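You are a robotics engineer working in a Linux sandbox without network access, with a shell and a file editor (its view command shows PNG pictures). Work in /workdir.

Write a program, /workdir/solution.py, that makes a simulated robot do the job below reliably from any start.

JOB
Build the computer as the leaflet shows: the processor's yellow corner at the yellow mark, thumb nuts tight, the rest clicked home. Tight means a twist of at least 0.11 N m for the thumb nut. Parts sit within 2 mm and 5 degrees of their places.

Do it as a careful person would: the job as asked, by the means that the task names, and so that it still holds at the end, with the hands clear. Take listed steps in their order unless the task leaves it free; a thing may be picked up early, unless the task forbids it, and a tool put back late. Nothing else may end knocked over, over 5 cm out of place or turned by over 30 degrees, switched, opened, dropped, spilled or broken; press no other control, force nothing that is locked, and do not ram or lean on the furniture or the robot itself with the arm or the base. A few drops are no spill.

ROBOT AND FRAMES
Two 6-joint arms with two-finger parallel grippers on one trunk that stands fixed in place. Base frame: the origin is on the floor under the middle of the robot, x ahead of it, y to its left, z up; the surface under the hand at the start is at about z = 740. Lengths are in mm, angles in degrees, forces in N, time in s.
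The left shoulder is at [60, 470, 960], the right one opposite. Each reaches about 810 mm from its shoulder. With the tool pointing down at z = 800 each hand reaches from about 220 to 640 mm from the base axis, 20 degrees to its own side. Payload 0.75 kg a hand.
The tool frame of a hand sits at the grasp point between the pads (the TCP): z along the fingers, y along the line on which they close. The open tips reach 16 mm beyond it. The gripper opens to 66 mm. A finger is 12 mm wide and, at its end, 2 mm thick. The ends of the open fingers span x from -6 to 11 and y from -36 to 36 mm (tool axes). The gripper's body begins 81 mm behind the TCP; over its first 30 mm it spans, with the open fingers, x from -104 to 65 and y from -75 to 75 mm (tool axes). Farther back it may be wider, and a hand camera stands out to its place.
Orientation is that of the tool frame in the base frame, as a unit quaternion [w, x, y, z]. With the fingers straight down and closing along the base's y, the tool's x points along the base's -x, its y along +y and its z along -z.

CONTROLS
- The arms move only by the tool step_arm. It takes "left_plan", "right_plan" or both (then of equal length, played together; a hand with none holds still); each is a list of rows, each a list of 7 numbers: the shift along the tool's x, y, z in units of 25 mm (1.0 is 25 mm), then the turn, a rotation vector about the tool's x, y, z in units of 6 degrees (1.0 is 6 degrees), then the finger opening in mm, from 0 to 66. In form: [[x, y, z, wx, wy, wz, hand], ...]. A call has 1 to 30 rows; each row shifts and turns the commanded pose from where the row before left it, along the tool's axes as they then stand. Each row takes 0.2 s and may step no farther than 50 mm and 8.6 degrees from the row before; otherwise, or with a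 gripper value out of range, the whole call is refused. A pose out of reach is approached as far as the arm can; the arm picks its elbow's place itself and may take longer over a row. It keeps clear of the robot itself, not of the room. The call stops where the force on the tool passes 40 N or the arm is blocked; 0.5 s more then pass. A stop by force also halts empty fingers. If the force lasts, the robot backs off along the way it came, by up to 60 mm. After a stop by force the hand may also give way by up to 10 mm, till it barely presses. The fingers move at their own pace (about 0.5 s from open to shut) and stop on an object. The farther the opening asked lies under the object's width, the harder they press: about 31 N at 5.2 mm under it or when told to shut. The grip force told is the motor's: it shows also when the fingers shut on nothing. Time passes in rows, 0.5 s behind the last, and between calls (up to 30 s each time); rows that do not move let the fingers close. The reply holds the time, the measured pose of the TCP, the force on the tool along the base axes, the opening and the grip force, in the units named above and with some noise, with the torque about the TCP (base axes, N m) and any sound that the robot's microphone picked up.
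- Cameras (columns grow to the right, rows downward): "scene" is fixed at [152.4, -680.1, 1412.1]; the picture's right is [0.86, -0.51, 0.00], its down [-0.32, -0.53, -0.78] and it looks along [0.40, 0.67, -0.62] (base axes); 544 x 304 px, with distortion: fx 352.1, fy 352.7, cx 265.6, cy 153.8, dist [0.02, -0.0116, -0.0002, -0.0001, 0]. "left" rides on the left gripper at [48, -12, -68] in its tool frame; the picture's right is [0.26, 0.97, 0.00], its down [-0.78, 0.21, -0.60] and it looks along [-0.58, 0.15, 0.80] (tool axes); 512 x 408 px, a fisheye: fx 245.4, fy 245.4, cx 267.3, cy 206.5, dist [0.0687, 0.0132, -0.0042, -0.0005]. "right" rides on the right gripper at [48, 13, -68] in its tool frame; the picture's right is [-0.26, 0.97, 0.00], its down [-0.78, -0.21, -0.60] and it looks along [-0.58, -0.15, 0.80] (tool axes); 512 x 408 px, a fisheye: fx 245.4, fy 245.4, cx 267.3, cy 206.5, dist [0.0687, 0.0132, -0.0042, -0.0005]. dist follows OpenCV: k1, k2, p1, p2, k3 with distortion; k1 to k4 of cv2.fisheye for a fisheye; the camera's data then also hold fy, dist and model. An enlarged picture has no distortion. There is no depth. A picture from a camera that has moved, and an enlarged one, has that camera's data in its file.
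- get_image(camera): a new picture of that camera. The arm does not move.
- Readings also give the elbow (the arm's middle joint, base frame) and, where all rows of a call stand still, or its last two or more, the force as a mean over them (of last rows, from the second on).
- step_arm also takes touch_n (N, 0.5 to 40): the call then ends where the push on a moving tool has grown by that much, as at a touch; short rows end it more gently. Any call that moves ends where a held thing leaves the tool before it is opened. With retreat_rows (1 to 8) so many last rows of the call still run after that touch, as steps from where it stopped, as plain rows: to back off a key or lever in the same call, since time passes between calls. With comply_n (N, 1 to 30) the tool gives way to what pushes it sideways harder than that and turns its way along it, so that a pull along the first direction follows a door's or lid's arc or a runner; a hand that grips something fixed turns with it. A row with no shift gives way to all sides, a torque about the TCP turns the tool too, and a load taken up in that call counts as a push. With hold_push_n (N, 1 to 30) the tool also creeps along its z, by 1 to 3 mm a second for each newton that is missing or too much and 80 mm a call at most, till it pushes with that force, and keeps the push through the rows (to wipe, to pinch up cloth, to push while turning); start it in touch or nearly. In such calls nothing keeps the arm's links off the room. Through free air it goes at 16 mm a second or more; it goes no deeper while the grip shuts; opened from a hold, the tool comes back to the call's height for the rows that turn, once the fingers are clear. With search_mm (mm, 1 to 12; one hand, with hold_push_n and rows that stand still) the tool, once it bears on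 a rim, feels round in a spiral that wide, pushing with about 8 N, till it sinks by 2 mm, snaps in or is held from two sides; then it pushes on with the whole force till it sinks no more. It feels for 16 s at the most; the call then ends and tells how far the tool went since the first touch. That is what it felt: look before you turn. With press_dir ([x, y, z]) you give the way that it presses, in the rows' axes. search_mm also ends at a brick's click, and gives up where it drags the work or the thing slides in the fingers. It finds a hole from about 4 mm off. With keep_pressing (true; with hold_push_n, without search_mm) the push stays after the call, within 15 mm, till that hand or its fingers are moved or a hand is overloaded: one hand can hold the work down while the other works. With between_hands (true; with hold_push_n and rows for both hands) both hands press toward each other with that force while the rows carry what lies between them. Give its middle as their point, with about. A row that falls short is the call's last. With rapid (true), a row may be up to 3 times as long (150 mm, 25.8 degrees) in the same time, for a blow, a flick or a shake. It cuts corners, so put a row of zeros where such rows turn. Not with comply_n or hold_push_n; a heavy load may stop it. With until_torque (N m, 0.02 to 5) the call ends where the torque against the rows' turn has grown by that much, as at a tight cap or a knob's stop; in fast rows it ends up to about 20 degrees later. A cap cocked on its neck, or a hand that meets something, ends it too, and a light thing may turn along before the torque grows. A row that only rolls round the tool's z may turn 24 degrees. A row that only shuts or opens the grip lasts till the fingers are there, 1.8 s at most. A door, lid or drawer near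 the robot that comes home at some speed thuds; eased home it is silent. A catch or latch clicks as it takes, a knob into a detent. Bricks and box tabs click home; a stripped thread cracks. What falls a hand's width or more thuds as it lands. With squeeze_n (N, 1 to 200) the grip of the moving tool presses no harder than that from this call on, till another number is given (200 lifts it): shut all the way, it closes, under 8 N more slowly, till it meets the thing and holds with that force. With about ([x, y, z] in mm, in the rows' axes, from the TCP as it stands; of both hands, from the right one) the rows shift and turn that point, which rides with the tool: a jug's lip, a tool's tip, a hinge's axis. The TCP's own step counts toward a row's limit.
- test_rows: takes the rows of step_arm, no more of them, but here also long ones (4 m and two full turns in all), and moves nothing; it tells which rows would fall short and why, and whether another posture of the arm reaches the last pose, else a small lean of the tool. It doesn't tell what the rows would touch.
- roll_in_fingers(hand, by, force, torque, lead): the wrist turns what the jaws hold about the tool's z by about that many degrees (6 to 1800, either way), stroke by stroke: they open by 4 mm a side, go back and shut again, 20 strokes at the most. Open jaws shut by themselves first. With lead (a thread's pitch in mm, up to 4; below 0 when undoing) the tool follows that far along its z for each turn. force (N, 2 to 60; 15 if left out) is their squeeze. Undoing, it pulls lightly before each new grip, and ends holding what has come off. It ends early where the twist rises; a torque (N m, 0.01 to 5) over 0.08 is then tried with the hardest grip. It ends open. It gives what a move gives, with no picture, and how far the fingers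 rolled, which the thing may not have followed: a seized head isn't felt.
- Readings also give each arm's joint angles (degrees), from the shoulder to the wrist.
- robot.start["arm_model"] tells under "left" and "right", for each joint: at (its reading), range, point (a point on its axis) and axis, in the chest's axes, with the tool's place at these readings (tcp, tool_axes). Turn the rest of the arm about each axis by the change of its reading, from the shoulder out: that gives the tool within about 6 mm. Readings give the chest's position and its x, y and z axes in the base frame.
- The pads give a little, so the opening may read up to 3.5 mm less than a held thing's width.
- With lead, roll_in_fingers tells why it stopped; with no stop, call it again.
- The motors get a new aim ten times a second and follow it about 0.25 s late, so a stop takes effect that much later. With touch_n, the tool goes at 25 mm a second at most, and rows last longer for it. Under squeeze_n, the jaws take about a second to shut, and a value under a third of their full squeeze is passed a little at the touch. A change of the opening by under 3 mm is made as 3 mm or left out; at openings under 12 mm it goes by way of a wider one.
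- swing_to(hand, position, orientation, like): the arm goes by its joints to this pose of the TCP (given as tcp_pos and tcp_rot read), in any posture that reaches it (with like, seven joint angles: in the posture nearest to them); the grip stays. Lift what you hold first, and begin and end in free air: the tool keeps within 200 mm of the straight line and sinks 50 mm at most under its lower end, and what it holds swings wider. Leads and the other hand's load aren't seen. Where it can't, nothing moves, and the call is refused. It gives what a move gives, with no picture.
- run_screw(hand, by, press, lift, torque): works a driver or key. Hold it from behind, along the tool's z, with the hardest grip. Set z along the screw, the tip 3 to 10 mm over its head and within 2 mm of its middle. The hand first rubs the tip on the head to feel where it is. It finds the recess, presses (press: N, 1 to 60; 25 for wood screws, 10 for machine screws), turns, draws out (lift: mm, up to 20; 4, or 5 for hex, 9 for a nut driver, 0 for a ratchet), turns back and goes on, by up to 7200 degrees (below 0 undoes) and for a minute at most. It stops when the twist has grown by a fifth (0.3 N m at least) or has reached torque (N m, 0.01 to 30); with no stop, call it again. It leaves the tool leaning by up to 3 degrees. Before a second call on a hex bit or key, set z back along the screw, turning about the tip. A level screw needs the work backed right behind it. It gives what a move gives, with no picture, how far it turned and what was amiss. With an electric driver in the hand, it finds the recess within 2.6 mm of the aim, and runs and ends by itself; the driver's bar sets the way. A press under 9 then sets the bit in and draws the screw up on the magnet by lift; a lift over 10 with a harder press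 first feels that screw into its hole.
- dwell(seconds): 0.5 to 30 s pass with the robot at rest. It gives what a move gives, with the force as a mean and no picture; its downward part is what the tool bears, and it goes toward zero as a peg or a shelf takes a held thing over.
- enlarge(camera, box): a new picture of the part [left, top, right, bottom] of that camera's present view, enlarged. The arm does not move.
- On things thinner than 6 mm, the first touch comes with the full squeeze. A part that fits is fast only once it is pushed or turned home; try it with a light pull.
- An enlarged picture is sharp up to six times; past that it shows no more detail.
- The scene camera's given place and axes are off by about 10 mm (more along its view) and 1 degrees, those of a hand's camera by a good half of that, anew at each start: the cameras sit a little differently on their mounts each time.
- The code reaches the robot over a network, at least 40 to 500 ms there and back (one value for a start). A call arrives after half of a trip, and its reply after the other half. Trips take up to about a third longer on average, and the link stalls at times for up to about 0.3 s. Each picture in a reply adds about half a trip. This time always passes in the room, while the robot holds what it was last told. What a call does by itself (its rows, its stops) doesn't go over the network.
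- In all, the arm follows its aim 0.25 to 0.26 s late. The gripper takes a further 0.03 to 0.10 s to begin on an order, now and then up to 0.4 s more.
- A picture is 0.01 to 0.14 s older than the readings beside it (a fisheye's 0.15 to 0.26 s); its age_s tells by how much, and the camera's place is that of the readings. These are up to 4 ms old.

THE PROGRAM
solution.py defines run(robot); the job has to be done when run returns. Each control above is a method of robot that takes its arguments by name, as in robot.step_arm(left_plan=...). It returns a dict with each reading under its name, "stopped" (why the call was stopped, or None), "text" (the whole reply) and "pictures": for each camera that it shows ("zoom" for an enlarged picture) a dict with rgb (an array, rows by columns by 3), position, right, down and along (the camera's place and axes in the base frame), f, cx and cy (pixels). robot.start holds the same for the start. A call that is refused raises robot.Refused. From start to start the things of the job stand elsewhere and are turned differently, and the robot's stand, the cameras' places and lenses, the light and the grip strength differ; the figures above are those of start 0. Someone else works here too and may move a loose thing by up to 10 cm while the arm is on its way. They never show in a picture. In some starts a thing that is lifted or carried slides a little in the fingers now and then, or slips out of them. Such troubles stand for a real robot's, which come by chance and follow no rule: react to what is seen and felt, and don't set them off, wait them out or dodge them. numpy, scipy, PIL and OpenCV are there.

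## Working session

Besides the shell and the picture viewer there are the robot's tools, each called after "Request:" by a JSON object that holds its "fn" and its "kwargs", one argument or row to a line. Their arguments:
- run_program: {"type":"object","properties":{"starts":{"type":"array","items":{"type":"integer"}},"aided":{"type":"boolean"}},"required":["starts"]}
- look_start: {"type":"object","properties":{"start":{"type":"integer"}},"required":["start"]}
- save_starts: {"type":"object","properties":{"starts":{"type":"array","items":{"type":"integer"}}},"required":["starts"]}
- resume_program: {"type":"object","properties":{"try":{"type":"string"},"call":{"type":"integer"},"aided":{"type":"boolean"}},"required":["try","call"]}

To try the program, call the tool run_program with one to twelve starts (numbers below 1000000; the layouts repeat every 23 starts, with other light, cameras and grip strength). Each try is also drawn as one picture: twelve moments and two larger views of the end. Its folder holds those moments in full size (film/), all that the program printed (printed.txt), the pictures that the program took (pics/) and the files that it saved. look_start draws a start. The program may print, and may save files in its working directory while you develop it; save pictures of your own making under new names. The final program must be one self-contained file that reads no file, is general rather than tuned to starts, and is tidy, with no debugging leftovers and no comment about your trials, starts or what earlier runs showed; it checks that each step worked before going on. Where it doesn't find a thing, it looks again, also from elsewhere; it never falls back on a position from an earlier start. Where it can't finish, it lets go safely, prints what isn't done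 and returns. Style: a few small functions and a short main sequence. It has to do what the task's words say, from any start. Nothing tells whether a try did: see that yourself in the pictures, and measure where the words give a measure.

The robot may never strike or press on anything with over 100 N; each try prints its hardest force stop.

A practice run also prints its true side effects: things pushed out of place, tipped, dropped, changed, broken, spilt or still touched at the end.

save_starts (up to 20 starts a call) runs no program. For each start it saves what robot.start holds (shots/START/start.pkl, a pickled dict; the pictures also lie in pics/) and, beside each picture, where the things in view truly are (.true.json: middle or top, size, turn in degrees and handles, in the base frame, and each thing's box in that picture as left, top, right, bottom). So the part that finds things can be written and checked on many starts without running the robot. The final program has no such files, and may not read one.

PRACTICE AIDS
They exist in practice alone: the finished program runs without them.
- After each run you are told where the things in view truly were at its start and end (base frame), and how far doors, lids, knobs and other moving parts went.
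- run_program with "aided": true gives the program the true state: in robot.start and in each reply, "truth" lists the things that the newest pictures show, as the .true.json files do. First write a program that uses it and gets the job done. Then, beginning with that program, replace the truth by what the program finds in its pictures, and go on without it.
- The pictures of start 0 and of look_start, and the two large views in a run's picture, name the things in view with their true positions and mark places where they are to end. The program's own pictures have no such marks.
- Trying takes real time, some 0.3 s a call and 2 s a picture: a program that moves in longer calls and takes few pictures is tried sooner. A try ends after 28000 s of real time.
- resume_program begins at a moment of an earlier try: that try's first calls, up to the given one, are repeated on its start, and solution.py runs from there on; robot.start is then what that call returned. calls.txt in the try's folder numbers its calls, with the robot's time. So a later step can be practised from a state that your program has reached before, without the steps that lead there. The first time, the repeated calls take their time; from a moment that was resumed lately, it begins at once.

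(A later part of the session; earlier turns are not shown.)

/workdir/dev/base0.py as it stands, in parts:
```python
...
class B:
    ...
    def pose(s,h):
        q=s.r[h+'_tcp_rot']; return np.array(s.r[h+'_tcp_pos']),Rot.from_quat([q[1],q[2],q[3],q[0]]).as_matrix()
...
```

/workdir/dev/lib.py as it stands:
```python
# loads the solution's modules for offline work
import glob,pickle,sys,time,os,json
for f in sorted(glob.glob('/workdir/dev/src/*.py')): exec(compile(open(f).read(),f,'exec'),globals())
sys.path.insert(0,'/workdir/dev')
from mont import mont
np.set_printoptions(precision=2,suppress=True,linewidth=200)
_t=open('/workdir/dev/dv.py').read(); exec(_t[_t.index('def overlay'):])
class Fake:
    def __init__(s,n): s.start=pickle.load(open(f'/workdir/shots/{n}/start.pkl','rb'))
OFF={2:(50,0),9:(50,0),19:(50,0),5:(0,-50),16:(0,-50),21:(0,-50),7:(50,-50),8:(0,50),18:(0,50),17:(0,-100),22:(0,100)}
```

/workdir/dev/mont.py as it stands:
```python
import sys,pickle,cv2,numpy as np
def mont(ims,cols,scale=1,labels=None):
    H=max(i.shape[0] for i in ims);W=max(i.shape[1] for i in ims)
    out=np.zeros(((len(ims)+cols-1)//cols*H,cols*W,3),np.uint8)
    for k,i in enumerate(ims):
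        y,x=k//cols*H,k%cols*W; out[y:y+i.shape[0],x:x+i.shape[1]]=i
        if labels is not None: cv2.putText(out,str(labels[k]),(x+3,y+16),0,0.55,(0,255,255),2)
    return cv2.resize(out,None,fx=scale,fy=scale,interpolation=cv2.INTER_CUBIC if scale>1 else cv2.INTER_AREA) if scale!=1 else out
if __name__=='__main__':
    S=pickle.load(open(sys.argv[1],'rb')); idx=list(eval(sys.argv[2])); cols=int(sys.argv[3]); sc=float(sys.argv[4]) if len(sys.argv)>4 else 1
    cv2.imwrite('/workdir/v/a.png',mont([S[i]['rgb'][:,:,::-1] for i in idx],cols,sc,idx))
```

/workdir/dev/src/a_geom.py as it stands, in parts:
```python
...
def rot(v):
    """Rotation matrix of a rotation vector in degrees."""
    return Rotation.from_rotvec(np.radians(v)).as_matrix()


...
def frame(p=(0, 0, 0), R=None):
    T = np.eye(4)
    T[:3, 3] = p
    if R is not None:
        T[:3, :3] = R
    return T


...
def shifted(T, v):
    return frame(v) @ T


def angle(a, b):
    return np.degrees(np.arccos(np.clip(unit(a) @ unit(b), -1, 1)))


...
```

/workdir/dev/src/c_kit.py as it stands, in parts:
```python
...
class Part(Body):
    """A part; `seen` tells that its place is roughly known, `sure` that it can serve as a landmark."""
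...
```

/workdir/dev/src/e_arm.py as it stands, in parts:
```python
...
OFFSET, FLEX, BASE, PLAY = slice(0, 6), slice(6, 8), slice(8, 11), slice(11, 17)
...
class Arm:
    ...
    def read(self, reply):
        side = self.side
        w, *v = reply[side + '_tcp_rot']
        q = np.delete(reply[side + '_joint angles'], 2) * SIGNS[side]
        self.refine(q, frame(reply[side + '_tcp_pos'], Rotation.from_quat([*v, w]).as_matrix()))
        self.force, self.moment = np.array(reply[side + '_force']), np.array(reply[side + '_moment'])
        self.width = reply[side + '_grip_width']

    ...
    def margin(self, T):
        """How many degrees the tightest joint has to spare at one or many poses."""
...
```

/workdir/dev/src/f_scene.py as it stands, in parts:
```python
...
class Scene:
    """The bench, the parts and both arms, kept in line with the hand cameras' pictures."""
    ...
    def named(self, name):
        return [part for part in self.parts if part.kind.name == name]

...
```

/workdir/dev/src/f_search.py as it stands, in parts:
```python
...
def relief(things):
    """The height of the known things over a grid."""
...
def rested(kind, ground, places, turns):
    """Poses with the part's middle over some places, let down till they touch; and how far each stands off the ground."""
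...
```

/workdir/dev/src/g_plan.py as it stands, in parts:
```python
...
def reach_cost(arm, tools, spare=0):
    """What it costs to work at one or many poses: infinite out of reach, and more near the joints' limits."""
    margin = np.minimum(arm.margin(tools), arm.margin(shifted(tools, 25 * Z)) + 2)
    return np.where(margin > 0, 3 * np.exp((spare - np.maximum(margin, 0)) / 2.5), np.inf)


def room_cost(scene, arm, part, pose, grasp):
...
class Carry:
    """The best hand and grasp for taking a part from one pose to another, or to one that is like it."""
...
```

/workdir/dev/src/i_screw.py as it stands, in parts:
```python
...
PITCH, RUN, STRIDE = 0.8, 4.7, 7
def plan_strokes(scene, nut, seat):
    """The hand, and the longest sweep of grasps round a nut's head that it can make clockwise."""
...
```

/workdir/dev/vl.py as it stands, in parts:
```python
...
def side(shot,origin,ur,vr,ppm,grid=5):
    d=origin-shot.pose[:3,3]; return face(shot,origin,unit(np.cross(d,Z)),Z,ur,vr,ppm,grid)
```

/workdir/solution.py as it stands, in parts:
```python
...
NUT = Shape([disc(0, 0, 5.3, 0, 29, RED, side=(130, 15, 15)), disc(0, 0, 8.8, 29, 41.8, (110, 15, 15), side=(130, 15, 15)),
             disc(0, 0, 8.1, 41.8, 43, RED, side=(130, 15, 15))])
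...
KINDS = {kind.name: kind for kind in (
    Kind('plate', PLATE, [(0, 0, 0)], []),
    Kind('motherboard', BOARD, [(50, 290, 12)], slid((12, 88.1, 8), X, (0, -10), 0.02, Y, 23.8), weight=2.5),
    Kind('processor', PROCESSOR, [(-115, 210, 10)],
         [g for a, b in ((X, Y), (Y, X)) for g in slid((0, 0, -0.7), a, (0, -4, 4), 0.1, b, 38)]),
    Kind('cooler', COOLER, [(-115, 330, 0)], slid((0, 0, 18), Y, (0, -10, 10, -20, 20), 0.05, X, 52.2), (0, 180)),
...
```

```bash
cd /workdir/runs; tail -32 029_start52/say.txt | cut -c1-250; ls -d 03*; grep -l "strokes" */printed.txt; ls -la --time-style=full-iso ../dev/src/i_screw.py 029_start52/say.txt 030*/say.txt
```

```text
[238 521s] sight True True [ 2.63 -1.96 24.25 -0.59 -0.8  -0.09] [ 2.8  -2.05 24.73 -0.78 -0.77 -0.12]
[243 532s]  settled False [-1.64 -0.7  -1.6   0.03  0.27 -0.38]
[247 532s] sight True True [-2.27 -2.62 13.62 -0.16  0.16 -0.61] [-1.84 -2.56 14.48 -0.19  0.07 -0.59]
[251 540s]  settled False [-0.84 -1.3   0.48 -0.06  0.07  0.15]
[255 540s] sight True True [-1.98 -3.32 15.43 -0.18  0.06 -0.62] [-1.55 -3.42 15.69 -0.26  0.04 -0.6 ]
[259 549s]  settled False [ 0.58 -1.3   2.57 -0.03 -0.09  0.11]
[263 549s] sight True True [-0.08 -3.8  17.6  -0.54 -0.91 -0.67] [-0.46 -3.59 17.97 -0.26  0.   -0.68]
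[267 558s]  settled False [ 0.95 -0.13  1.96 -0.07 -0.05 -0.11]
[268 559s]   lower [ 1.08 -0.73 17.23] [ 2.2 -1.  -0.3]
[269 560s]   lower [ 1.09 -1.19 17.08] [ 3.6 -2.3 -1. ]
[270 561s]   lower [-2.01  0.79 11.44] [ 4.2 -3.1 -1.3]
[271 562s]   lower [-1.06  0.02 10.65] [ 2.3 -2.6 -0.6]
[272 564s]   lower [ 0.52  1.03 11.1 ] [ 2.2 -1.8 -0.4]
[273 565s]   lower [-0.15  0.15 11.22] [ 0.9  0.7 -0.8]
[274 566s]   lower [ 0.82 -2.15 11.39] [-3.7  1.8 -0.2]
[275 567s]   lower [ 0.37 -2.26 13.76] [-2.1  2.7 -0.4]
[276 568s]   lower [-0.57  1.08 10.3 ] [ 4.2 -3.  -1.3]
[277 569s]   lower [ 1.09  0.09 11.29] [ 3.1 -1.8 -1. ]
[278 570s]   lower [-0.4   1.52  8.8 ] [ 3.4 -2.3 -1.1]
[279 572s]   lower [0.29 0.87 6.4 ] [ 2.7 -0.7  2.8]
[280 573s]   lower [0.73 1.82 3.47] [ 1.6 -1.5  4.2]
[281 574s]   lower [0.67 1.72 3.48] [-3.6  2.9  1.7]
[282 575s]   lower [0.89 1.66 3.28] [-10.8   8.6   6.2]
[283 576s]   lower [0.99 1.57 3.19] [-14.4   9.7   9.3]
[287 576s] sight True True [ 0.67 -0.46  4.78 -0.36 -0.3   0.2 ] [ 0.58 -0.43  4.18 -0.11  0.11  0.18]
[292 586s] released 0.77 [135.05 130.15  22.22   0.06   0.14  -0.17]
[293 589s] checkpoint on4
[293 589s] strokes left 91 45.0
[305 618s] 84 [-0.43 -1.56  1.49] [-17.01 -22.01  -0.85] [-0.07 -0.12  0.1 ] [ 4.1  2.1 -0.7] 16.5 []
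[311 638s] 168 [0.73 1.54 0.39] [-0.3  -1.79  0.21] [0.05 0.   0.04] [-3.5  1.4  0.9] 0.0 []
[314 644s] checkpoint nut4
[314 644s] end
030_start52
031_start52
032_start52
033_start52
033_start53
033_start54
033_start55
034_start52
034_start53
034_start54
035_start121
035_start144
035_start52
035_start75
035_start98
036_start52
037_start52
037_start75
038_start98
039_start144
022_start29/printed.txt
024_start29/printed.txt
-rw-r--r-- 1 agent agent 2454 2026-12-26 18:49:01.162029930 +0000 ../dev/src/i_screw.py
-rw-r--r-- 1 agent agent 9039 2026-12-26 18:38:31.114668206 +0000 029_start52/say.txt
-rw-r--r-- 1 agent agent 2299 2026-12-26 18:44:07.471177756 +0000 030_start52/say.txt
```

```bash
cd /workdir/runs; for d in 030 031 032; do echo $d; head -40 ${d}_start52/say.txt | cut -c1-230; done; diff ../dev/src_bak1/i_screw.py ../dev/src/i_screw.py; diff ../dev/src_bak2/i_screw.py ../dev/src/i_screw.py
```

```text
030
[304 612s] q [-43.09  66.18  35.94  43.99  60.47 -79.83] [-43.44  63.63  36.04  44.65  59.97 -80.34]
[305 614s] 0 [ 0.33 -0.25  0.13  0.07 -0.23 -0.11] [-1.2  1.4  0.3] [0.04 0.09 0.01] [-43.13  66.24  36.11  44.3   60.15 -80.02] [-0.28 -0.8  -0.08  0.38 -0.2  -0.41]
[307 616s] 1 [ 0.21  0.38  0.07 -0.09 -0.15  0.33] [ 3.3 -3.  -0.1] [-0.04  0.02  0.03] [-42.19  60.87  46.92  45.39  51.12 -78.7 ] [ 0.33 -2.58  0.1   0.46 -0.53  0.46]
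[308 617s] 2 [ 0.24  0.66  0.25  0.09 -0.04  0.2 ] [ 3.  -3.2  0.7] [0.02 0.02 0.04] [-41.02  57.04  54.57  45.89  42.97 -75.11] [ 0.31 -2.55  0.1   0.53 -0.64  0.11]
[309 618s] 3 [-0.17  1.33  0.06 -0.06 -0.15  0.26] [ 2.8 -2.7 -1. ] [0.15 0.14 0.07] [-39.64  53.98  60.86  45.98  35.04 -70.93] [ 0.29 -2.34 -0.44 -0.28 -0.35  0.76]
[310 620s] 4 [-0.1   1.32  0.19 -0.01 -0.11  0.42] [ 1.6 -1.9 -0.4] [0.11 0.03 0.09] [-38.12  51.91  64.99  43.87  28.24 -64.02] [ 0.33 -2.41 -0.27 -0.39 -0.63  0.87]
[312 622s] 5 [-0.15  1.52  0.29 -0.17 -0.09  0.07] [ 1.4 -1.2 -0.6] [0.18 0.01 0.05] [-36.26  50.24  68.37  38.19  21.37 -53.01] [ 0.19 -2.26 -0.58 -0.25 -0.17  0.5 ]
[313 623s] 6 [0.19 1.45 0.17 0.12 0.05 0.03] [-0.5 -0.1  0. ] [0.25 0.04 0.06] [-34.42  49.42  69.92  26.06  16.71 -35.34] [ 0.2  -2.41 -0.18  0.27 -0.72 -0.28]
[314 625s] 7 [ 0.2   1.45  0.01  0.04 -0.06  0.34] [-2.6  0.6  0.4] [0.18 0.19 0.  ] [-32.58  49.    70.88   7.26  13.74 -11.34] [ 0.28 -2.42 -0.28 -1.09 -0.63  1.29]
[315 627s] 8 [ 0.07  1.43 -0.11  0.16  0.1   0.02] [-6.2  2.6  2.6] [ 0.17 -0.06  0.01] [-30.56  49.13  70.53 -17.12  14.72  18.78] [ 0.2  -0.53 -0.86 -0.35 -0.55  0.24]
[317 629s] 9 [ 0.53  1.37 -0.11  0.11  0.25  0.08] [-6.3  3.2  2.3] [ 0.22 -0.04  0.05] [-28.62  49.87  68.99 -33.53  18.81  40.47] [ 0.17 -0.64 -0.59 -0.82 -0.67  0.79]
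[318 631s] 10 [ 0.5   1.63 -0.12 -0.09  0.04  0.14] [-6.2  3.3  3.7] [0.2  0.04 0.01] [-26.79  50.95  66.96 -43.2   24.04  55.4 ] [ 0.15 -0.55 -0.94 -0.05 -0.15 -0.02]
[319 632s] 11 [ 0.55  1.69 -0.04 -0.08  0.16 -0.19] [-5.   2.5  2.2] [ 0.19 -0.13  0.01] [-25.02  52.83  63.11 -47.09  31.19  64.5 ] [ 0.05 -0.68 -0.61 -0.2  -0.59 -0.1 ]
[320 633s] 12 [ 0.55  1.54 -0.17  0.07  0.2   0.46] [-3.8  0.4  1.1] [-0.02 -0.01  0.03] [-23.71  55.05  58.57 -47.98  37.85  69.7 ] [ 0.23 -0.52 -0.89 -0.7   0.05  0.77]
[321 633s] end
031
[305 624s] fwd 35 2 56 [-0.03 -2.13  0.89] [-7.5  4.3  2.4] 0.06 16.5 [([633.0, 110.0, 794.0], -159.0)]
[308 638s] back 56 [ 0.34 -0.86  1.44] [-3.   2.9  0. ] 0.02 31.6 [([633.0, 110.0, 794.0], -159.0)]
[312 651s] fwd 35 3 38 [-0.23 -1.17  0.92] [-4.8  1.8 -0.3] 0.04 16.5 [([633.0, 110.0, 794.0], 132.0)]
[315 661s] back 38 [ 0.14 -0.46 -0.77] [-3.9  2.2  0.8] -0.03 32.4 [([633.0, 110.0, 794.0], 132.0)]
[318 670s] fwd 35 4 26 [-0.04 -1.51  0.39] [-1.7 -1.  -2.2] 0.03 16.5 [([633.0, 110.0, 794.0], 65.0)]
[320 677s] back 26 [ 1.15  0.37 -0.29] [-3.2  2.9  0.1] -0.04 32.4 [([633.0, 110.0, 794.0], 65.0)]
[323 684s] fwd 35 7 17 [-0.39 -0.82  0.51] [-0.7  0.1 -0.9] 0.06 16.5 [([633.0, 110.0, 794.0], -5.0)]
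[325 690s] back 17 [ 1.42 -0.42  0.32] [-3.   2.7  0.7] -0.04 31.6 [([633.0, 110.0, 794.0], -5.0)]
[328 696s] fwd 35 11 12 [-0.58 -0.97 -0.06] [-3.8  1.9  0.1] 0.03 16.5 [([634.0, 110.0, 793.0], -76.0)]
[330 700s] back 12 [-0.22 -0.63  0.82] [-3.6  2.8  0.4] -0.04 32.4 [([634.0, 110.0, 793.0], -76.0)]
[335 718s] fwd 45 3 51 [ 0.16 -1.02 -0.56] [-7.   4.6  2.8] 0.02 16.5 [([633.0, 110.0, 793.0], -142.0)]
[338 731s] back 51 [ 0.41 -0.64  0.58] [-2.2  2.3  1.2] -0.04 32.4 [([633.0, 110.0, 793.0], -142.0)]
[341 740s] fwd 45 6 26 [-0.06 -1.3   0.07] [-5.6  3.   1.7] 0.01 16.5 [([633.0, 110.0, 793.0], 150.0)]
[343 747s] back 26 [ 0.69  0.03 -0.14] [-3.4  2.5  0.8] -0.02 32.4 [([633.0, 110.0, 793.0], 150.0)]
[346 754s] fwd 45 11 16 [ 0.13 -0.61 -0.07] [-4.5  3.1 -0.4] 0.05 16.2 [([633.0, 110.0, 793.0], 76.0)]
[348 759s] back 16 [ 0.51  0.69 -0.53] [-2.9  1.8  0. ] -0.05 32.4 [([633.0, 110.0, 793.0], 76.0)]
[348 759s] end
032
[293 0s] time_s: 608.9
left_tcp_pos: [625.7, 106.2, 818.4]
left_tcp_rot: [0.373, -0.161, 0.913, 0.046]
left_force: [-3.1, 4.1, 1.6]
left_moment: [-0.02, -0.04, -0.03]
left_grip_width: 32.4
left_grasp_force: 0.0
left_joint angles: [43.1, 66.6, 0.0, 35.4, -43.8, 60.7, 79.4]
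left_elbow: [278.0, 266.3, 1024.3]
right_tcp_pos: [590.5, -50.7, 977.9]
right_tcp_rot: [-0.307, 0.699, 0.512, 0.395]
right_force: [0.5, -0.7, -0.5]
right_moment: [0.0, 0.0, -0.06]
right_grip_width: 65.9
right_grasp_force: 0.1
right_joint angles: [27.6, 43.8, 0.0, 57.3, 59.2, 47.0, 105.0]
right_elbow: [282.0, -354.1, 1134.9]
left joints allow a turn about the tool's z of: [250.0, -90.0]
chest position: [0.3, 0.1, 959.9]
chest axes: [[1.0, 0.0, 0.0], [0.0, 1.0, 0.0], [0.0, 0.0, 1.0]]
[293 0s] [-43.08  66.58  35.45  43.8   60.77 -79.4 ] [ 0.29  1.05 -1.13  0.27  0.26  0.09] 32.4 [-3.1  4.1  1.6]
[295 0s] truth [(array([134., 130.,  46.]), -89.0, 0)]
[297 613s] [[ -43.15   66.33   35.99   44.04   60.27  -79.93]
 [ -42.23   60.87   47.03   45.25   50.92  -78.35]
 [ -41.08   57.08   54.71   45.87   42.68  -75.1 ]
 [ -39.72   54.23   60.48   45.5    35.08  -70.28]
 [ -38.16   52.1    64.8    43.34   28.04  -63.26]
 [ -36.43   50.57   67.89   37.85   21.7   -52.62]
 [ -34.58   49.61   69.84   26.32   16.57  -35.74]
 [ -32.65   49.18   70.71    6.24   13.76  -10.19]
 [ -30.71   49.28   70.51  -17.31   14.46   18.84]
 [ -28.81   49.91   69.23  -34.12   18.33   41.07]
 [ -27.     51.08   66.85  137.04  -26.96 -124.8 ]
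 [ -25.33   52.83   63.31  133.07  -33.6  -115.78]
 [ -23.84   55.22   58.47  131.72  -40.86 -109.71]
 [ -23.84   55.22   58.47  131.72  -40.86 -109.71]]
[299 623s] [ -22.74   55.12   58.31  131.89  -40.44 -110.2 ] [ 8.87 11.    1.32 -0.12 -0.29  1.65] 16.2 [ 4.   0.  -0.2]
[301 623s] truth [(array([143., 138.,  46.]), -169.0, 0)]
[301 623s] end
35c35
<         back = [arm.solve(shifted(tool, lift), arm.q) for tool in sweep[:(len(sweep) if done else len(sweep) // 2)][::-1]]
---
>         back = [arm.solve(shifted(tool, lift)) for tool in sweep[:(len(sweep) if done else len(sweep) // 2)][::-1]]
40c40
<         arm.follow([arm.solve(shifted(tool, lift - Z), arm.q) for tool in sweep + sweep[-1:]], False, opening=0)
---
>         arm.follow([arm.solve(shifted(tool, lift - Z)) for tool in sweep + sweep[-1:]], False, opening=0)
44c44,46
<         say(done, miss, arm.miss(shifted(sweep[-1], lift), PINCH), arm.moment, arm.force, arm.width, [(t['centre'][2], t['yaw'], t['tilt']) for t in g.get('truth', ()) if 'nut' in t['name'] and np.hypot(*(np.array(t['centre']) - KIT_AT - seat[:3, 3])[:2]) < 15])
---
>         say(done, miss, arm.miss(shifted(sweep[-1], lift), PINCH), arm.moment, arm.force, arm.width, [(t['centre'], t['yaw'], t['tilt']) for t in g.get('truth', ()) if 'nut' in t['name'] and np.hypot(*(np.array(t['centre']) - KIT_AT - seat[:3, 3])[:2]) < 15])
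>         if arm.width < 10 or (len(twists) > 4 and min(twists[-2:]) > np.median(twists) + 0.07):
>             break
```

```bash
cd /workdir/dev; cat > t40.py <<'E'
exec(open('lib.py').read())
# cost of working at each seat (goal side only) as a function of the plate's place in the base frame
sc=Scene(Fake(29))
for seat in STEPS:
    p=[p for p in sc.named(seat.name) if not p.fitted][0]; goal=sc.named(seat.host)[0].pose@seat.at; k=p.kind
    if seat.name not in('thumb nut','power button','motherboard'):
        ends=[goal@frame(R=rot(Z*t)) for t in k.turns]
        opts=[]
        for a in sc.arms:
            T=[];C=[]
            for e in ends:
                for g in k.grasps:
                    if a.margin(shifted(e@g.pose,[-30,80*(1 if a.side=='left' else -1),0]))>0:
                        c=room_cost(sc,a,p,e,g)
                        if c<9: T.append(e@g.pose); C.append(c+g.cost)
            opts.append((a,np.array(T),np.array(C)))
        print(seat.name,seat.at[:3,3])
        for dx in (50,25,0,-25):
            row=[]
            for dy in range(-140,141,20):
                c,s=min((min((reach_cost(a,shifted(T,[dx,dy,0]),seat.force/10)+C).min(),99),a.side[0]) for a,T,C in opts)
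                row.append('%4.1f%s'%(c,s) if c<99 else '  -  ')
            print('  %4d'%dx,*row)
    p.pose=goal; p.fitted=True
print('      ',*['%4d '%d for d in range(-140,141,20)])
E
time python t40.py
```

```text
processor [42. 12.  4.]
    50  1.7r  2.0r  3.1r   -     -     -     -     -     -    2.7l  1.9l  1.7l  1.6l  1.5l  1.4l
    25  1.5r  1.7r  1.9r  2.7r   -     -     -    5.0l  2.4l  1.8l  1.6l  1.5l  1.4l  1.3l  1.2l
     0  1.4r  1.5r  1.6r  1.8r  2.5r   -    4.8l  2.3l  1.8l  1.6l  1.4l  1.3l  1.2l  1.2l  1.1l
   -25  1.3r  1.3r  1.4r  1.6r  1.8r  2.6r  2.3l  1.7l  1.5l  1.4l  1.3l  1.2l  1.1l  1.0l  1.0l
cooler [42. 12.  8.]
    50   -     -     -     -     -     -     -     -     -     -     -     -     -     -    3.4l
    25  2.3r  3.5r   -     -     -     -     -     -     -     -    3.3l  2.1l  1.2l  0.9l  0.7l
     0  0.7r  0.9r  1.3r  2.3r  3.7r   -     -    3.8l  2.2l  1.2l  0.9l  0.7l  0.5l  0.4l  0.3l
   -25  0.4r  0.5r  0.6r  0.8r  1.1r  1.9r  1.8l  1.0l  0.8l  0.6l  0.5l  0.4l  0.2l  0.2l  0.1l
heat sink [-16.  25.   4.]
    50   -     -     -     -     -     -   10.4l  4.4l  2.2l  1.7l  1.4l  1.3l  1.3l  1.3l  1.2l
    25   -     -     -     -    8.9l  3.7l  2.0l  1.6l  1.4l  1.3l  1.3l  1.2l  1.2l  1.2l  1.2l
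     0  1.9r  4.0r   -    4.3l  2.1l  1.6l  1.4l  1.3l  1.3l  1.2l  1.2l  1.2l  1.2l  1.2l  1.2l
   -25  1.6r  1.7r  2.3r  1.7l  1.5l  1.3l  1.3l  1.2l  1.2l  1.2l  1.2l  1.2l  1.2l  1.2l  1.2l
fan [ 0.  0. 32.]
    50  0.8r  0.9r  1.3r  2.5r  9.8r   -     -    6.8l  2.2l  1.2l  0.9l  0.7l  0.6l  0.5l  0.5l
    25  0.6r  0.7r  0.9r  1.2r  2.3r  9.1r  6.3l  2.0l  1.1l  0.8l  0.7l  0.6l  0.5l  0.4l  0.3l
     0  0.4r  0.5r  0.7r  0.8r  1.2r  2.3r  2.0l  1.1l  0.8l  0.6l  0.5l  0.4l  0.4l  0.3l  0.2l
   -25  0.4r  0.4r  0.5r  0.6r  0.8r  1.2r  1.1l  0.8l  0.6l  0.5l  0.4l  0.3l  0.2l  0.2l  0.1l
memory stick [ 31. -65.   4.]
    50  0.6r  0.6r  0.6r  0.7r  0.8r  1.1r  1.6r  2.5r  3.5r  7.6r  4.5l  3.0l  2.0l  1.4l  0.9l
    25  0.6r  0.6r  0.6r  0.6r  0.7r  0.8r  1.0r  1.5r  2.4r  3.6r  2.9l  1.9l  1.2l  0.8l  0.7l
     0  0.6r  0.6r  0.6r  0.6r  0.6r  0.6r  0.7r  0.9r  1.4r  2.5r  1.9l  1.1l  0.8l  0.7l  0.6l
   -25  0.6r  0.6r  0.6r  0.6r  0.6r  0.6r  0.6r  0.7r  0.9r  1.5r  1.1l  0.8l  0.7l  0.6l  0.6l
memory stick [ 31. -87.   4.]
    50  0.6r  0.7r  0.8r  0.9r  1.0r  1.2r  1.5r  2.2r  3.2r  4.7r 10.7r  7.2l  3.8l  2.9l  2.0l
    25  0.5r  0.5r  0.6r  0.7r  0.8r  0.9r  1.1r  1.3r  2.1r  3.0r  4.5r  3.8l  2.7l  1.9l  1.3l
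     0  0.4r  0.4r  0.5r  0.5r  0.6r  0.7r  0.8r  1.0r  1.3r  2.0r  3.0r  2.7l  1.7l  1.2l  0.9l
   -25  0.3r  0.3r  0.3r  0.4r  0.5r  0.6r  0.7r  0.8r  0.9r  1.2r  2.0r  1.6l  1.1l  0.9l  0.8l
sound card [-88.   46.5   4. ]
    50  0.2r  0.3r  0.4r  0.5r  0.6l  0.5l  0.4l  0.3l  0.2l  0.1l  0.0l  0.0l  0.0l  0.0l  0.0l
    25  0.0r  0.1r  0.2r  0.3r  0.4l  0.3l  0.2l  0.1l  0.0l  0.0l  0.0l  0.0l  0.0l  0.0l  0.0l
     0  0.0r  0.0r  0.1r  0.2r  0.3l  0.2l  0.1l  0.0l  0.0l  0.0l  0.0l  0.0l  0.0l  0.0l  0.0l
   -25  0.0r  0.0r  0.0r  0.1r  0.2l  0.1l  0.0l  0.0l  0.0l  0.0l  0.0l  0.0l  0.0l  0.0l  0.0l
graphics card [-52.  16.   4.]
    50  0.3r  0.4r  0.5r  0.6r  0.8r  1.0r  0.8l  0.7l  0.5l  0.4l  0.3l  0.2l  0.1l  0.0l  0.0l
    25  0.1r  0.2r  0.3r  0.4r  0.5r  0.6r  0.6l  0.4l  0.3l  0.2l  0.1l  0.0l  0.0l  0.0l  0.0l
     0  0.0r  0.1r  0.1r  0.2r  0.3r  0.5r  0.4l  0.3l  0.2l  0.1l  0.0l  0.0l  0.0l  0.0l  0.0l
   -25  0.0r  0.0r  0.0r  0.1r  0.2r  0.3r  0.3l  0.2l  0.1l  0.0l  0.0l  0.0l  0.0l  0.0l  0.0l
drive [ 95. -92.  10.]
    50  0.3r  0.3r  0.4r  0.4r  0.5r  0.5r  0.6r  0.7r  0.9r  1.1r  1.7r  3.2r   -     -    4.1l
    25  0.2r  0.2r  0.2r  0.3r  0.4r  0.4r  0.5r  0.6r  0.7r  0.8r  1.0r  1.6r  3.0r  4.0l  1.7l
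     0  0.1r  0.1r  0.1r  0.2r  0.2r  0.3r  0.4r  0.4r  0.5r  0.6r  0.8r  1.0r  1.6r  1.7l  1.4l
   -25  0.1r  0.0r  0.0r  0.0r  0.1r  0.2r  0.2r  0.3r  0.4r  0.5r  0.6r  0.7r  1.0r  1.4l  1.3l
drive [  95. -126.   10.]Traceback (most recent call last):
  File "/workdir/dev/t40.py", line 21, in <module>
    c,s=min((min((reach_cost(a,shifted(T,[dx,dy,0]),seat.force/10)+C).min(),99),a.side[0]) for a,T,C in opts)
        ~~~^^^^^^^^^^^^^^^^^^^^^^^^^^^^^^^^^^^^^^^^^^^^^^^^^^^^^^^^^^^^^^^^^^^^^^^^^^^^^^^^^^^^^^^^^^^^^^^^^^
  File "/workdir/dev/t40.py", line 21, in <genexpr>
    c,s=min((min((reach_cost(a,shifted(T,[dx,dy,0]),seat.force/10)+C).min(),99),a.side[0]) for a,T,C in opts)
                               ~~~~~~~^^^^^^^^^^^^^
  File "/workdir/dev/src/a_geom.py", line 59, in shifted
    return frame(v) @ T
           ~~~~~~~~~^~~
ValueError: matmul: Input operand 1 has a mismatch in its core dimension 0, with gufunc signature (n?,k),(k,m?)->(n?,m?) (size 0 is different from 4)

real	0m28.076s
user	0m28.118s
sys	0m0.144s
```

```bash
cd /workdir/dev; cat > t41.py <<'E'
exec(open('lib.py').read())
for off in [(0,0),(50,0),(50,-50),(0,-100),(0,-50),(0,100),(25,60),(-20,35)]:
    sc=Scene(Fake(29)); out=[]
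    for a in sc.arms: a.errors[BASE]-=[*off,0]
    for seat in STEPS[:7]:
        p=[p for p in sc.named(seat.name) if not p.fitted][0]; t=time.time(); goal=sc.named(seat.host)[0].pose@seat.at
        p.pose=goal; p.fitted=True
        if seat.name=='thumb nut':
            a,sw=plan_strokes(sc,p,shifted(goal,-RUN*Z)); out.append('%s %d t%.0f %.0fs'%(a.side,len(sw)*STRIDE,angle(sw[0][:3,2],-Z),time.time()-t))
    print(off,*out,sep=' | ')
E
cat > t42.py <<'E'
exec(open('lib.py').read())
K=KINDS['thumb nut']
for off in [(0,0),(50,0)]:
  for pos in [(-190,160),(-190,0),(-190,-110)]:
    print(off,pos)
    for h in range(0,360,30):
        sc=Scene(Fake(29)); out=[]
        for a in sc.arms: a.errors[BASE]-=[*off,0]
        for p in sc.parts[4:8]: p.seen=False
        nut=Part(K,(0,0,0)); sc.parts.append(nut)
        R=rot(Z*h)@rot(Y*84); nut.pose=frame(np.array([*pos,0.])-R@NUT.middle,R)
        for seat in STEPS[:7]:
            goal=sc.named(seat.host)[0].pose@seat.at
            if seat.name=='thumb nut':
                ground=relief([sc.bench]); nut.pose=rested(K,ground,np.array([pos],float),R[None])[0][0]
                c=Carry(sc,nut,nut.pose,goal)
                out.append('%4.1f %s t%2.0f'%(c.cost,c.arm.side[0],angle(c.grasp.pose[:3,2],-Z)) if c.cost<99 else '    -     ')
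            else:
                p=sc.named(seat.name)[0]; p.pose=goal; p.fitted=True
        print('   %3d'%h,*out,sep=' | ')
E
python t41.py > /tmp/a.txt & time python t42.py; wait; cat /tmp/a.txt
```

```text
(0, 0) (-190, 160)
     0 |  0.9 l t35 |  0.9 l t35 |  1.1 l t45 |  0.9 l t35
    30 |  1.2 l t40 |  1.2 l t40 |  1.4 l t45 |  1.0 l t30
    60 |  1.1 l t50 |  1.1 l t50 |  1.0 l t45 |  1.0 l t45
    90 |     -      |     -      |     -      |     -     
   120 |  0.6 l t30 |  0.7 l t30 |  0.9 l t45 |  0.6 l t25
   150 |  0.6 l t25 |  0.6 l t30 |  0.9 l t45 |  0.4 l t20
   180 |  0.7 l t40 |  0.7 l t40 |  0.9 l t45 |  0.7 l t40
   210 |  0.7 r t40 |  0.7 l t40 |  0.8 r t40 |  0.7 l t40
   240 |  0.5 r t25 |  0.6 l t30 |  0.8 r t45 |  0.5 l t25
   270 |     -      |     -      |     -      |     -     
   300 |  1.2 r t35 |  1.4 l t55 |  1.3 r t40 |  1.3 l t55
   330 |  1.4 l t50 |  1.3 l t50 |  1.4 l t50 |  1.3 l t50
(0, 0) (-190, 0)
     0 |  1.2 r t65 |  2.8 l t65 |  1.3 r t60 |  2.4 l t65
    30 |  1.3 l t40 |  1.3 l t40 |  1.4 l t50 |  1.3 l t40
    60 |  0.8 l t35 |  0.8 l t35 |  1.0 l t45 |  0.8 l t35
    90 |     -      |     -      |     -      |     -     
   120 |  0.6 l t30 |  0.6 l t30 |  1.0 l t40 |  0.6 l t30
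   150 |  0.8 l t40 |  0.8 l t40 |  0.9 r t50 |  0.8 l t40
   180 |  0.9 r t55 |  1.0 l t55 |  1.0 r t55 |  0.9 l t55
   210 |  0.8 r t45 |  1.0 l t55 |  0.8 r t45 |  1.0 l t55
   240 |  0.7 r t35 |  1.3 l t65 |  0.7 r t35 |  1.2 l t65
   270 |     -      |     -      |     -      |     -     
   300 |  1.2 r t45 |     -      |  1.3 r t45 |  2.5 r t60
   330 |  1.2 r t40 |     -      |  1.3 r t40 |  2.5 r t60
(0, 0) (-190, -110)
     0 |  0.9 r t35 |     -      |  1.0 r t40 |  2.4 r t60
    30 |  1.3 r t55 |     -      |  1.4 r t55 |  2.5 r t60
    60 |  0.9 l t35 |  0.9 l t35 |  1.1 l t45 |  0.9 l t35
    90 |     -      |     -      |     -      |     -     
   120 |  0.6 r t30 |  0.8 l t30 |  0.7 r t35 |  0.6 l t25
   150 |  0.8 r t45 |  0.8 l t45 |  0.8 r t45 |  0.8 l t45
   180 |  0.7 r t40 |  1.2 l t50 |  0.7 r t40 |  1.2 l t50
   210 |  0.1 r t 0 |  3.4 l t65 |  0.7 r t35 |  2.2 r t60
   240 |  0.5 r t25 |     -      |  0.7 r t35 |  2.3 r t60
   270 |     -      |     -      |     -      |     -     
   300 |     -      |     -      |  1.3 r t50 |  2.5 r t60
   330 |  1.3 r t45 |     -      |  1.3 r t45 |  2.5 r t60
(50, 0) (-190, 160)
     0 |  1.1 l t45 |  1.2 l t50 |  1.8 l t65 |  1.1 l t45
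    30 |  1.3 l t40 |  1.4 l t45 |  1.9 l t65 |  1.2 l t35
    60 |  1.0 l t40 |  1.1 l t50 |  1.7 l t65 |  0.9 l t35
    90 |     -      |     -      |     -      |     -     
   120 |  0.8 l t40 |  0.9 l t45 |  1.7 l t60 |  0.7 l t35
   150 |  0.8 l t35 |  0.9 l t45 |  1.7 l t60 |  0.7 l t35
   180 |  0.8 l t35 |  0.9 l t45 |  1.6 l t60 |  0.7 l t35
   210 |  0.5 r t20 |  0.9 l t45 |  1.0 r t50 |  0.7 l t35
   240 |  0.4 r t20 |  0.9 l t45 |  1.0 r t50 |  0.7 l t35
   270 |     -      |     -      |     -      |     -     
   300 |  1.4 l t60 |  1.5 l t55 |  1.9 l t65 |  1.4 l t60
   330 |  1.4 l t60 |  1.5 l t55 |  1.9 l t65 |  1.4 l t65
(50, 0) (-190, 0)
     0 |  2.1 r t65 |     -      |  2.4 r t65 |     -     
    30 |  1.6 l t45 |  1.7 l t45 |  2.3 l t65 |  1.5 l t45
    60 |  1.0 l t40 |  1.1 l t45 |  1.7 l t65 |  0.9 l t35
    90 |     -      |     -      |     -      |     -     
   120 |  0.8 l t35 |  1.0 l t55 |  1.3 r t60 |  0.7 l t35
   150 |  0.7 r t35 |  0.9 l t45 |  1.0 r t50 |  0.7 l t35
   180 |  0.6 r t35 |  0.9 l t45 |  1.0 r t50 |  0.7 l t35
   210 |  0.4 r t20 |  1.0 l t50 |  1.0 r t50 |  0.9 l t45
   240 |  0.6 r t30 |  1.7 l t65 |  1.1 r t50 |  1.5 l t65
   270 |     -      |     -      |     -      |     -     
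   300 |  1.2 r t45 |     -      |  1.4 r t50 |     -     
   330 |  1.3 r t40 |     -      |  1.5 r t50 |     -     
(50, 0) (-190, -110)
     0 |  1.1 r t50 |     -      |  1.2 r t50 |     -     
    30 |  1.4 r t60 |     -      |  1.6 r t65 |     -     
    60 |  1.2 r t60 |  1.4 l t50 |  1.4 r t60 |  1.3 l t45
    90 |     -      |     -      |     -      |     -     
   120 |  0.6 r t30 |  0.9 l t45 |  1.0 r t50 |  0.8 l t40
   150 |  0.4 r t20 |  1.0 l t45 |  1.0 r t50 |  0.7 l t35
   180 |  0.4 r t20 |  2.0 l t55 |  1.0 r t50 |  2.0 l t55
   210 |  0.2 r t 5 |  5.4 l t65 |  1.0 r t50 |  4.4 l t65
   240 |  0.5 r t20 |     -      |  1.0 r t50 |     -     
   270 |     -      |     -      |     -      |     -     
   300 |  1.3 r t45 |     -      |  1.4 r t50 |     -     
   330 |  1.3 r t45 |     -      |  1.4 r t50 |     -     
(0, 0) | right 182 t0 2s | left 84 t45 1s | right 91 t45 1s | left 119 t35 1s
(50, 0) | right 175 t15 2s | left 49 t45 0s | right 56 t55 1s | left 84 t45 0s
(50, -50) | right 182 t0 2s | left 28 t55 0s | right 77 t45 1s | left 49 t45 0s
(0, -100) | right 182 t0 2s | left 49 t55 0s | right 133 t35 1s | right 84 t45 1s
(0, -50) | right 182 t0 3s | left 70 t45 0s | right 112 t45 1s | left 98 t45 1s
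(0, 100) | left 182 t0 3s | left 112 t35 1s | left 119 t45 1s | left 168 t15 1s
(25, 60) | right 147 t35 2s | left 91 t35 1s | left 77 t45 1s | left 133 t35 1s
(-20, 35) | right 182 t0 3s | left 98 t35 1s | left 98 t45 1s | left 154 t35 1s
real	2m20.753s
user	3m26.316s
sys	0m1.998s
```

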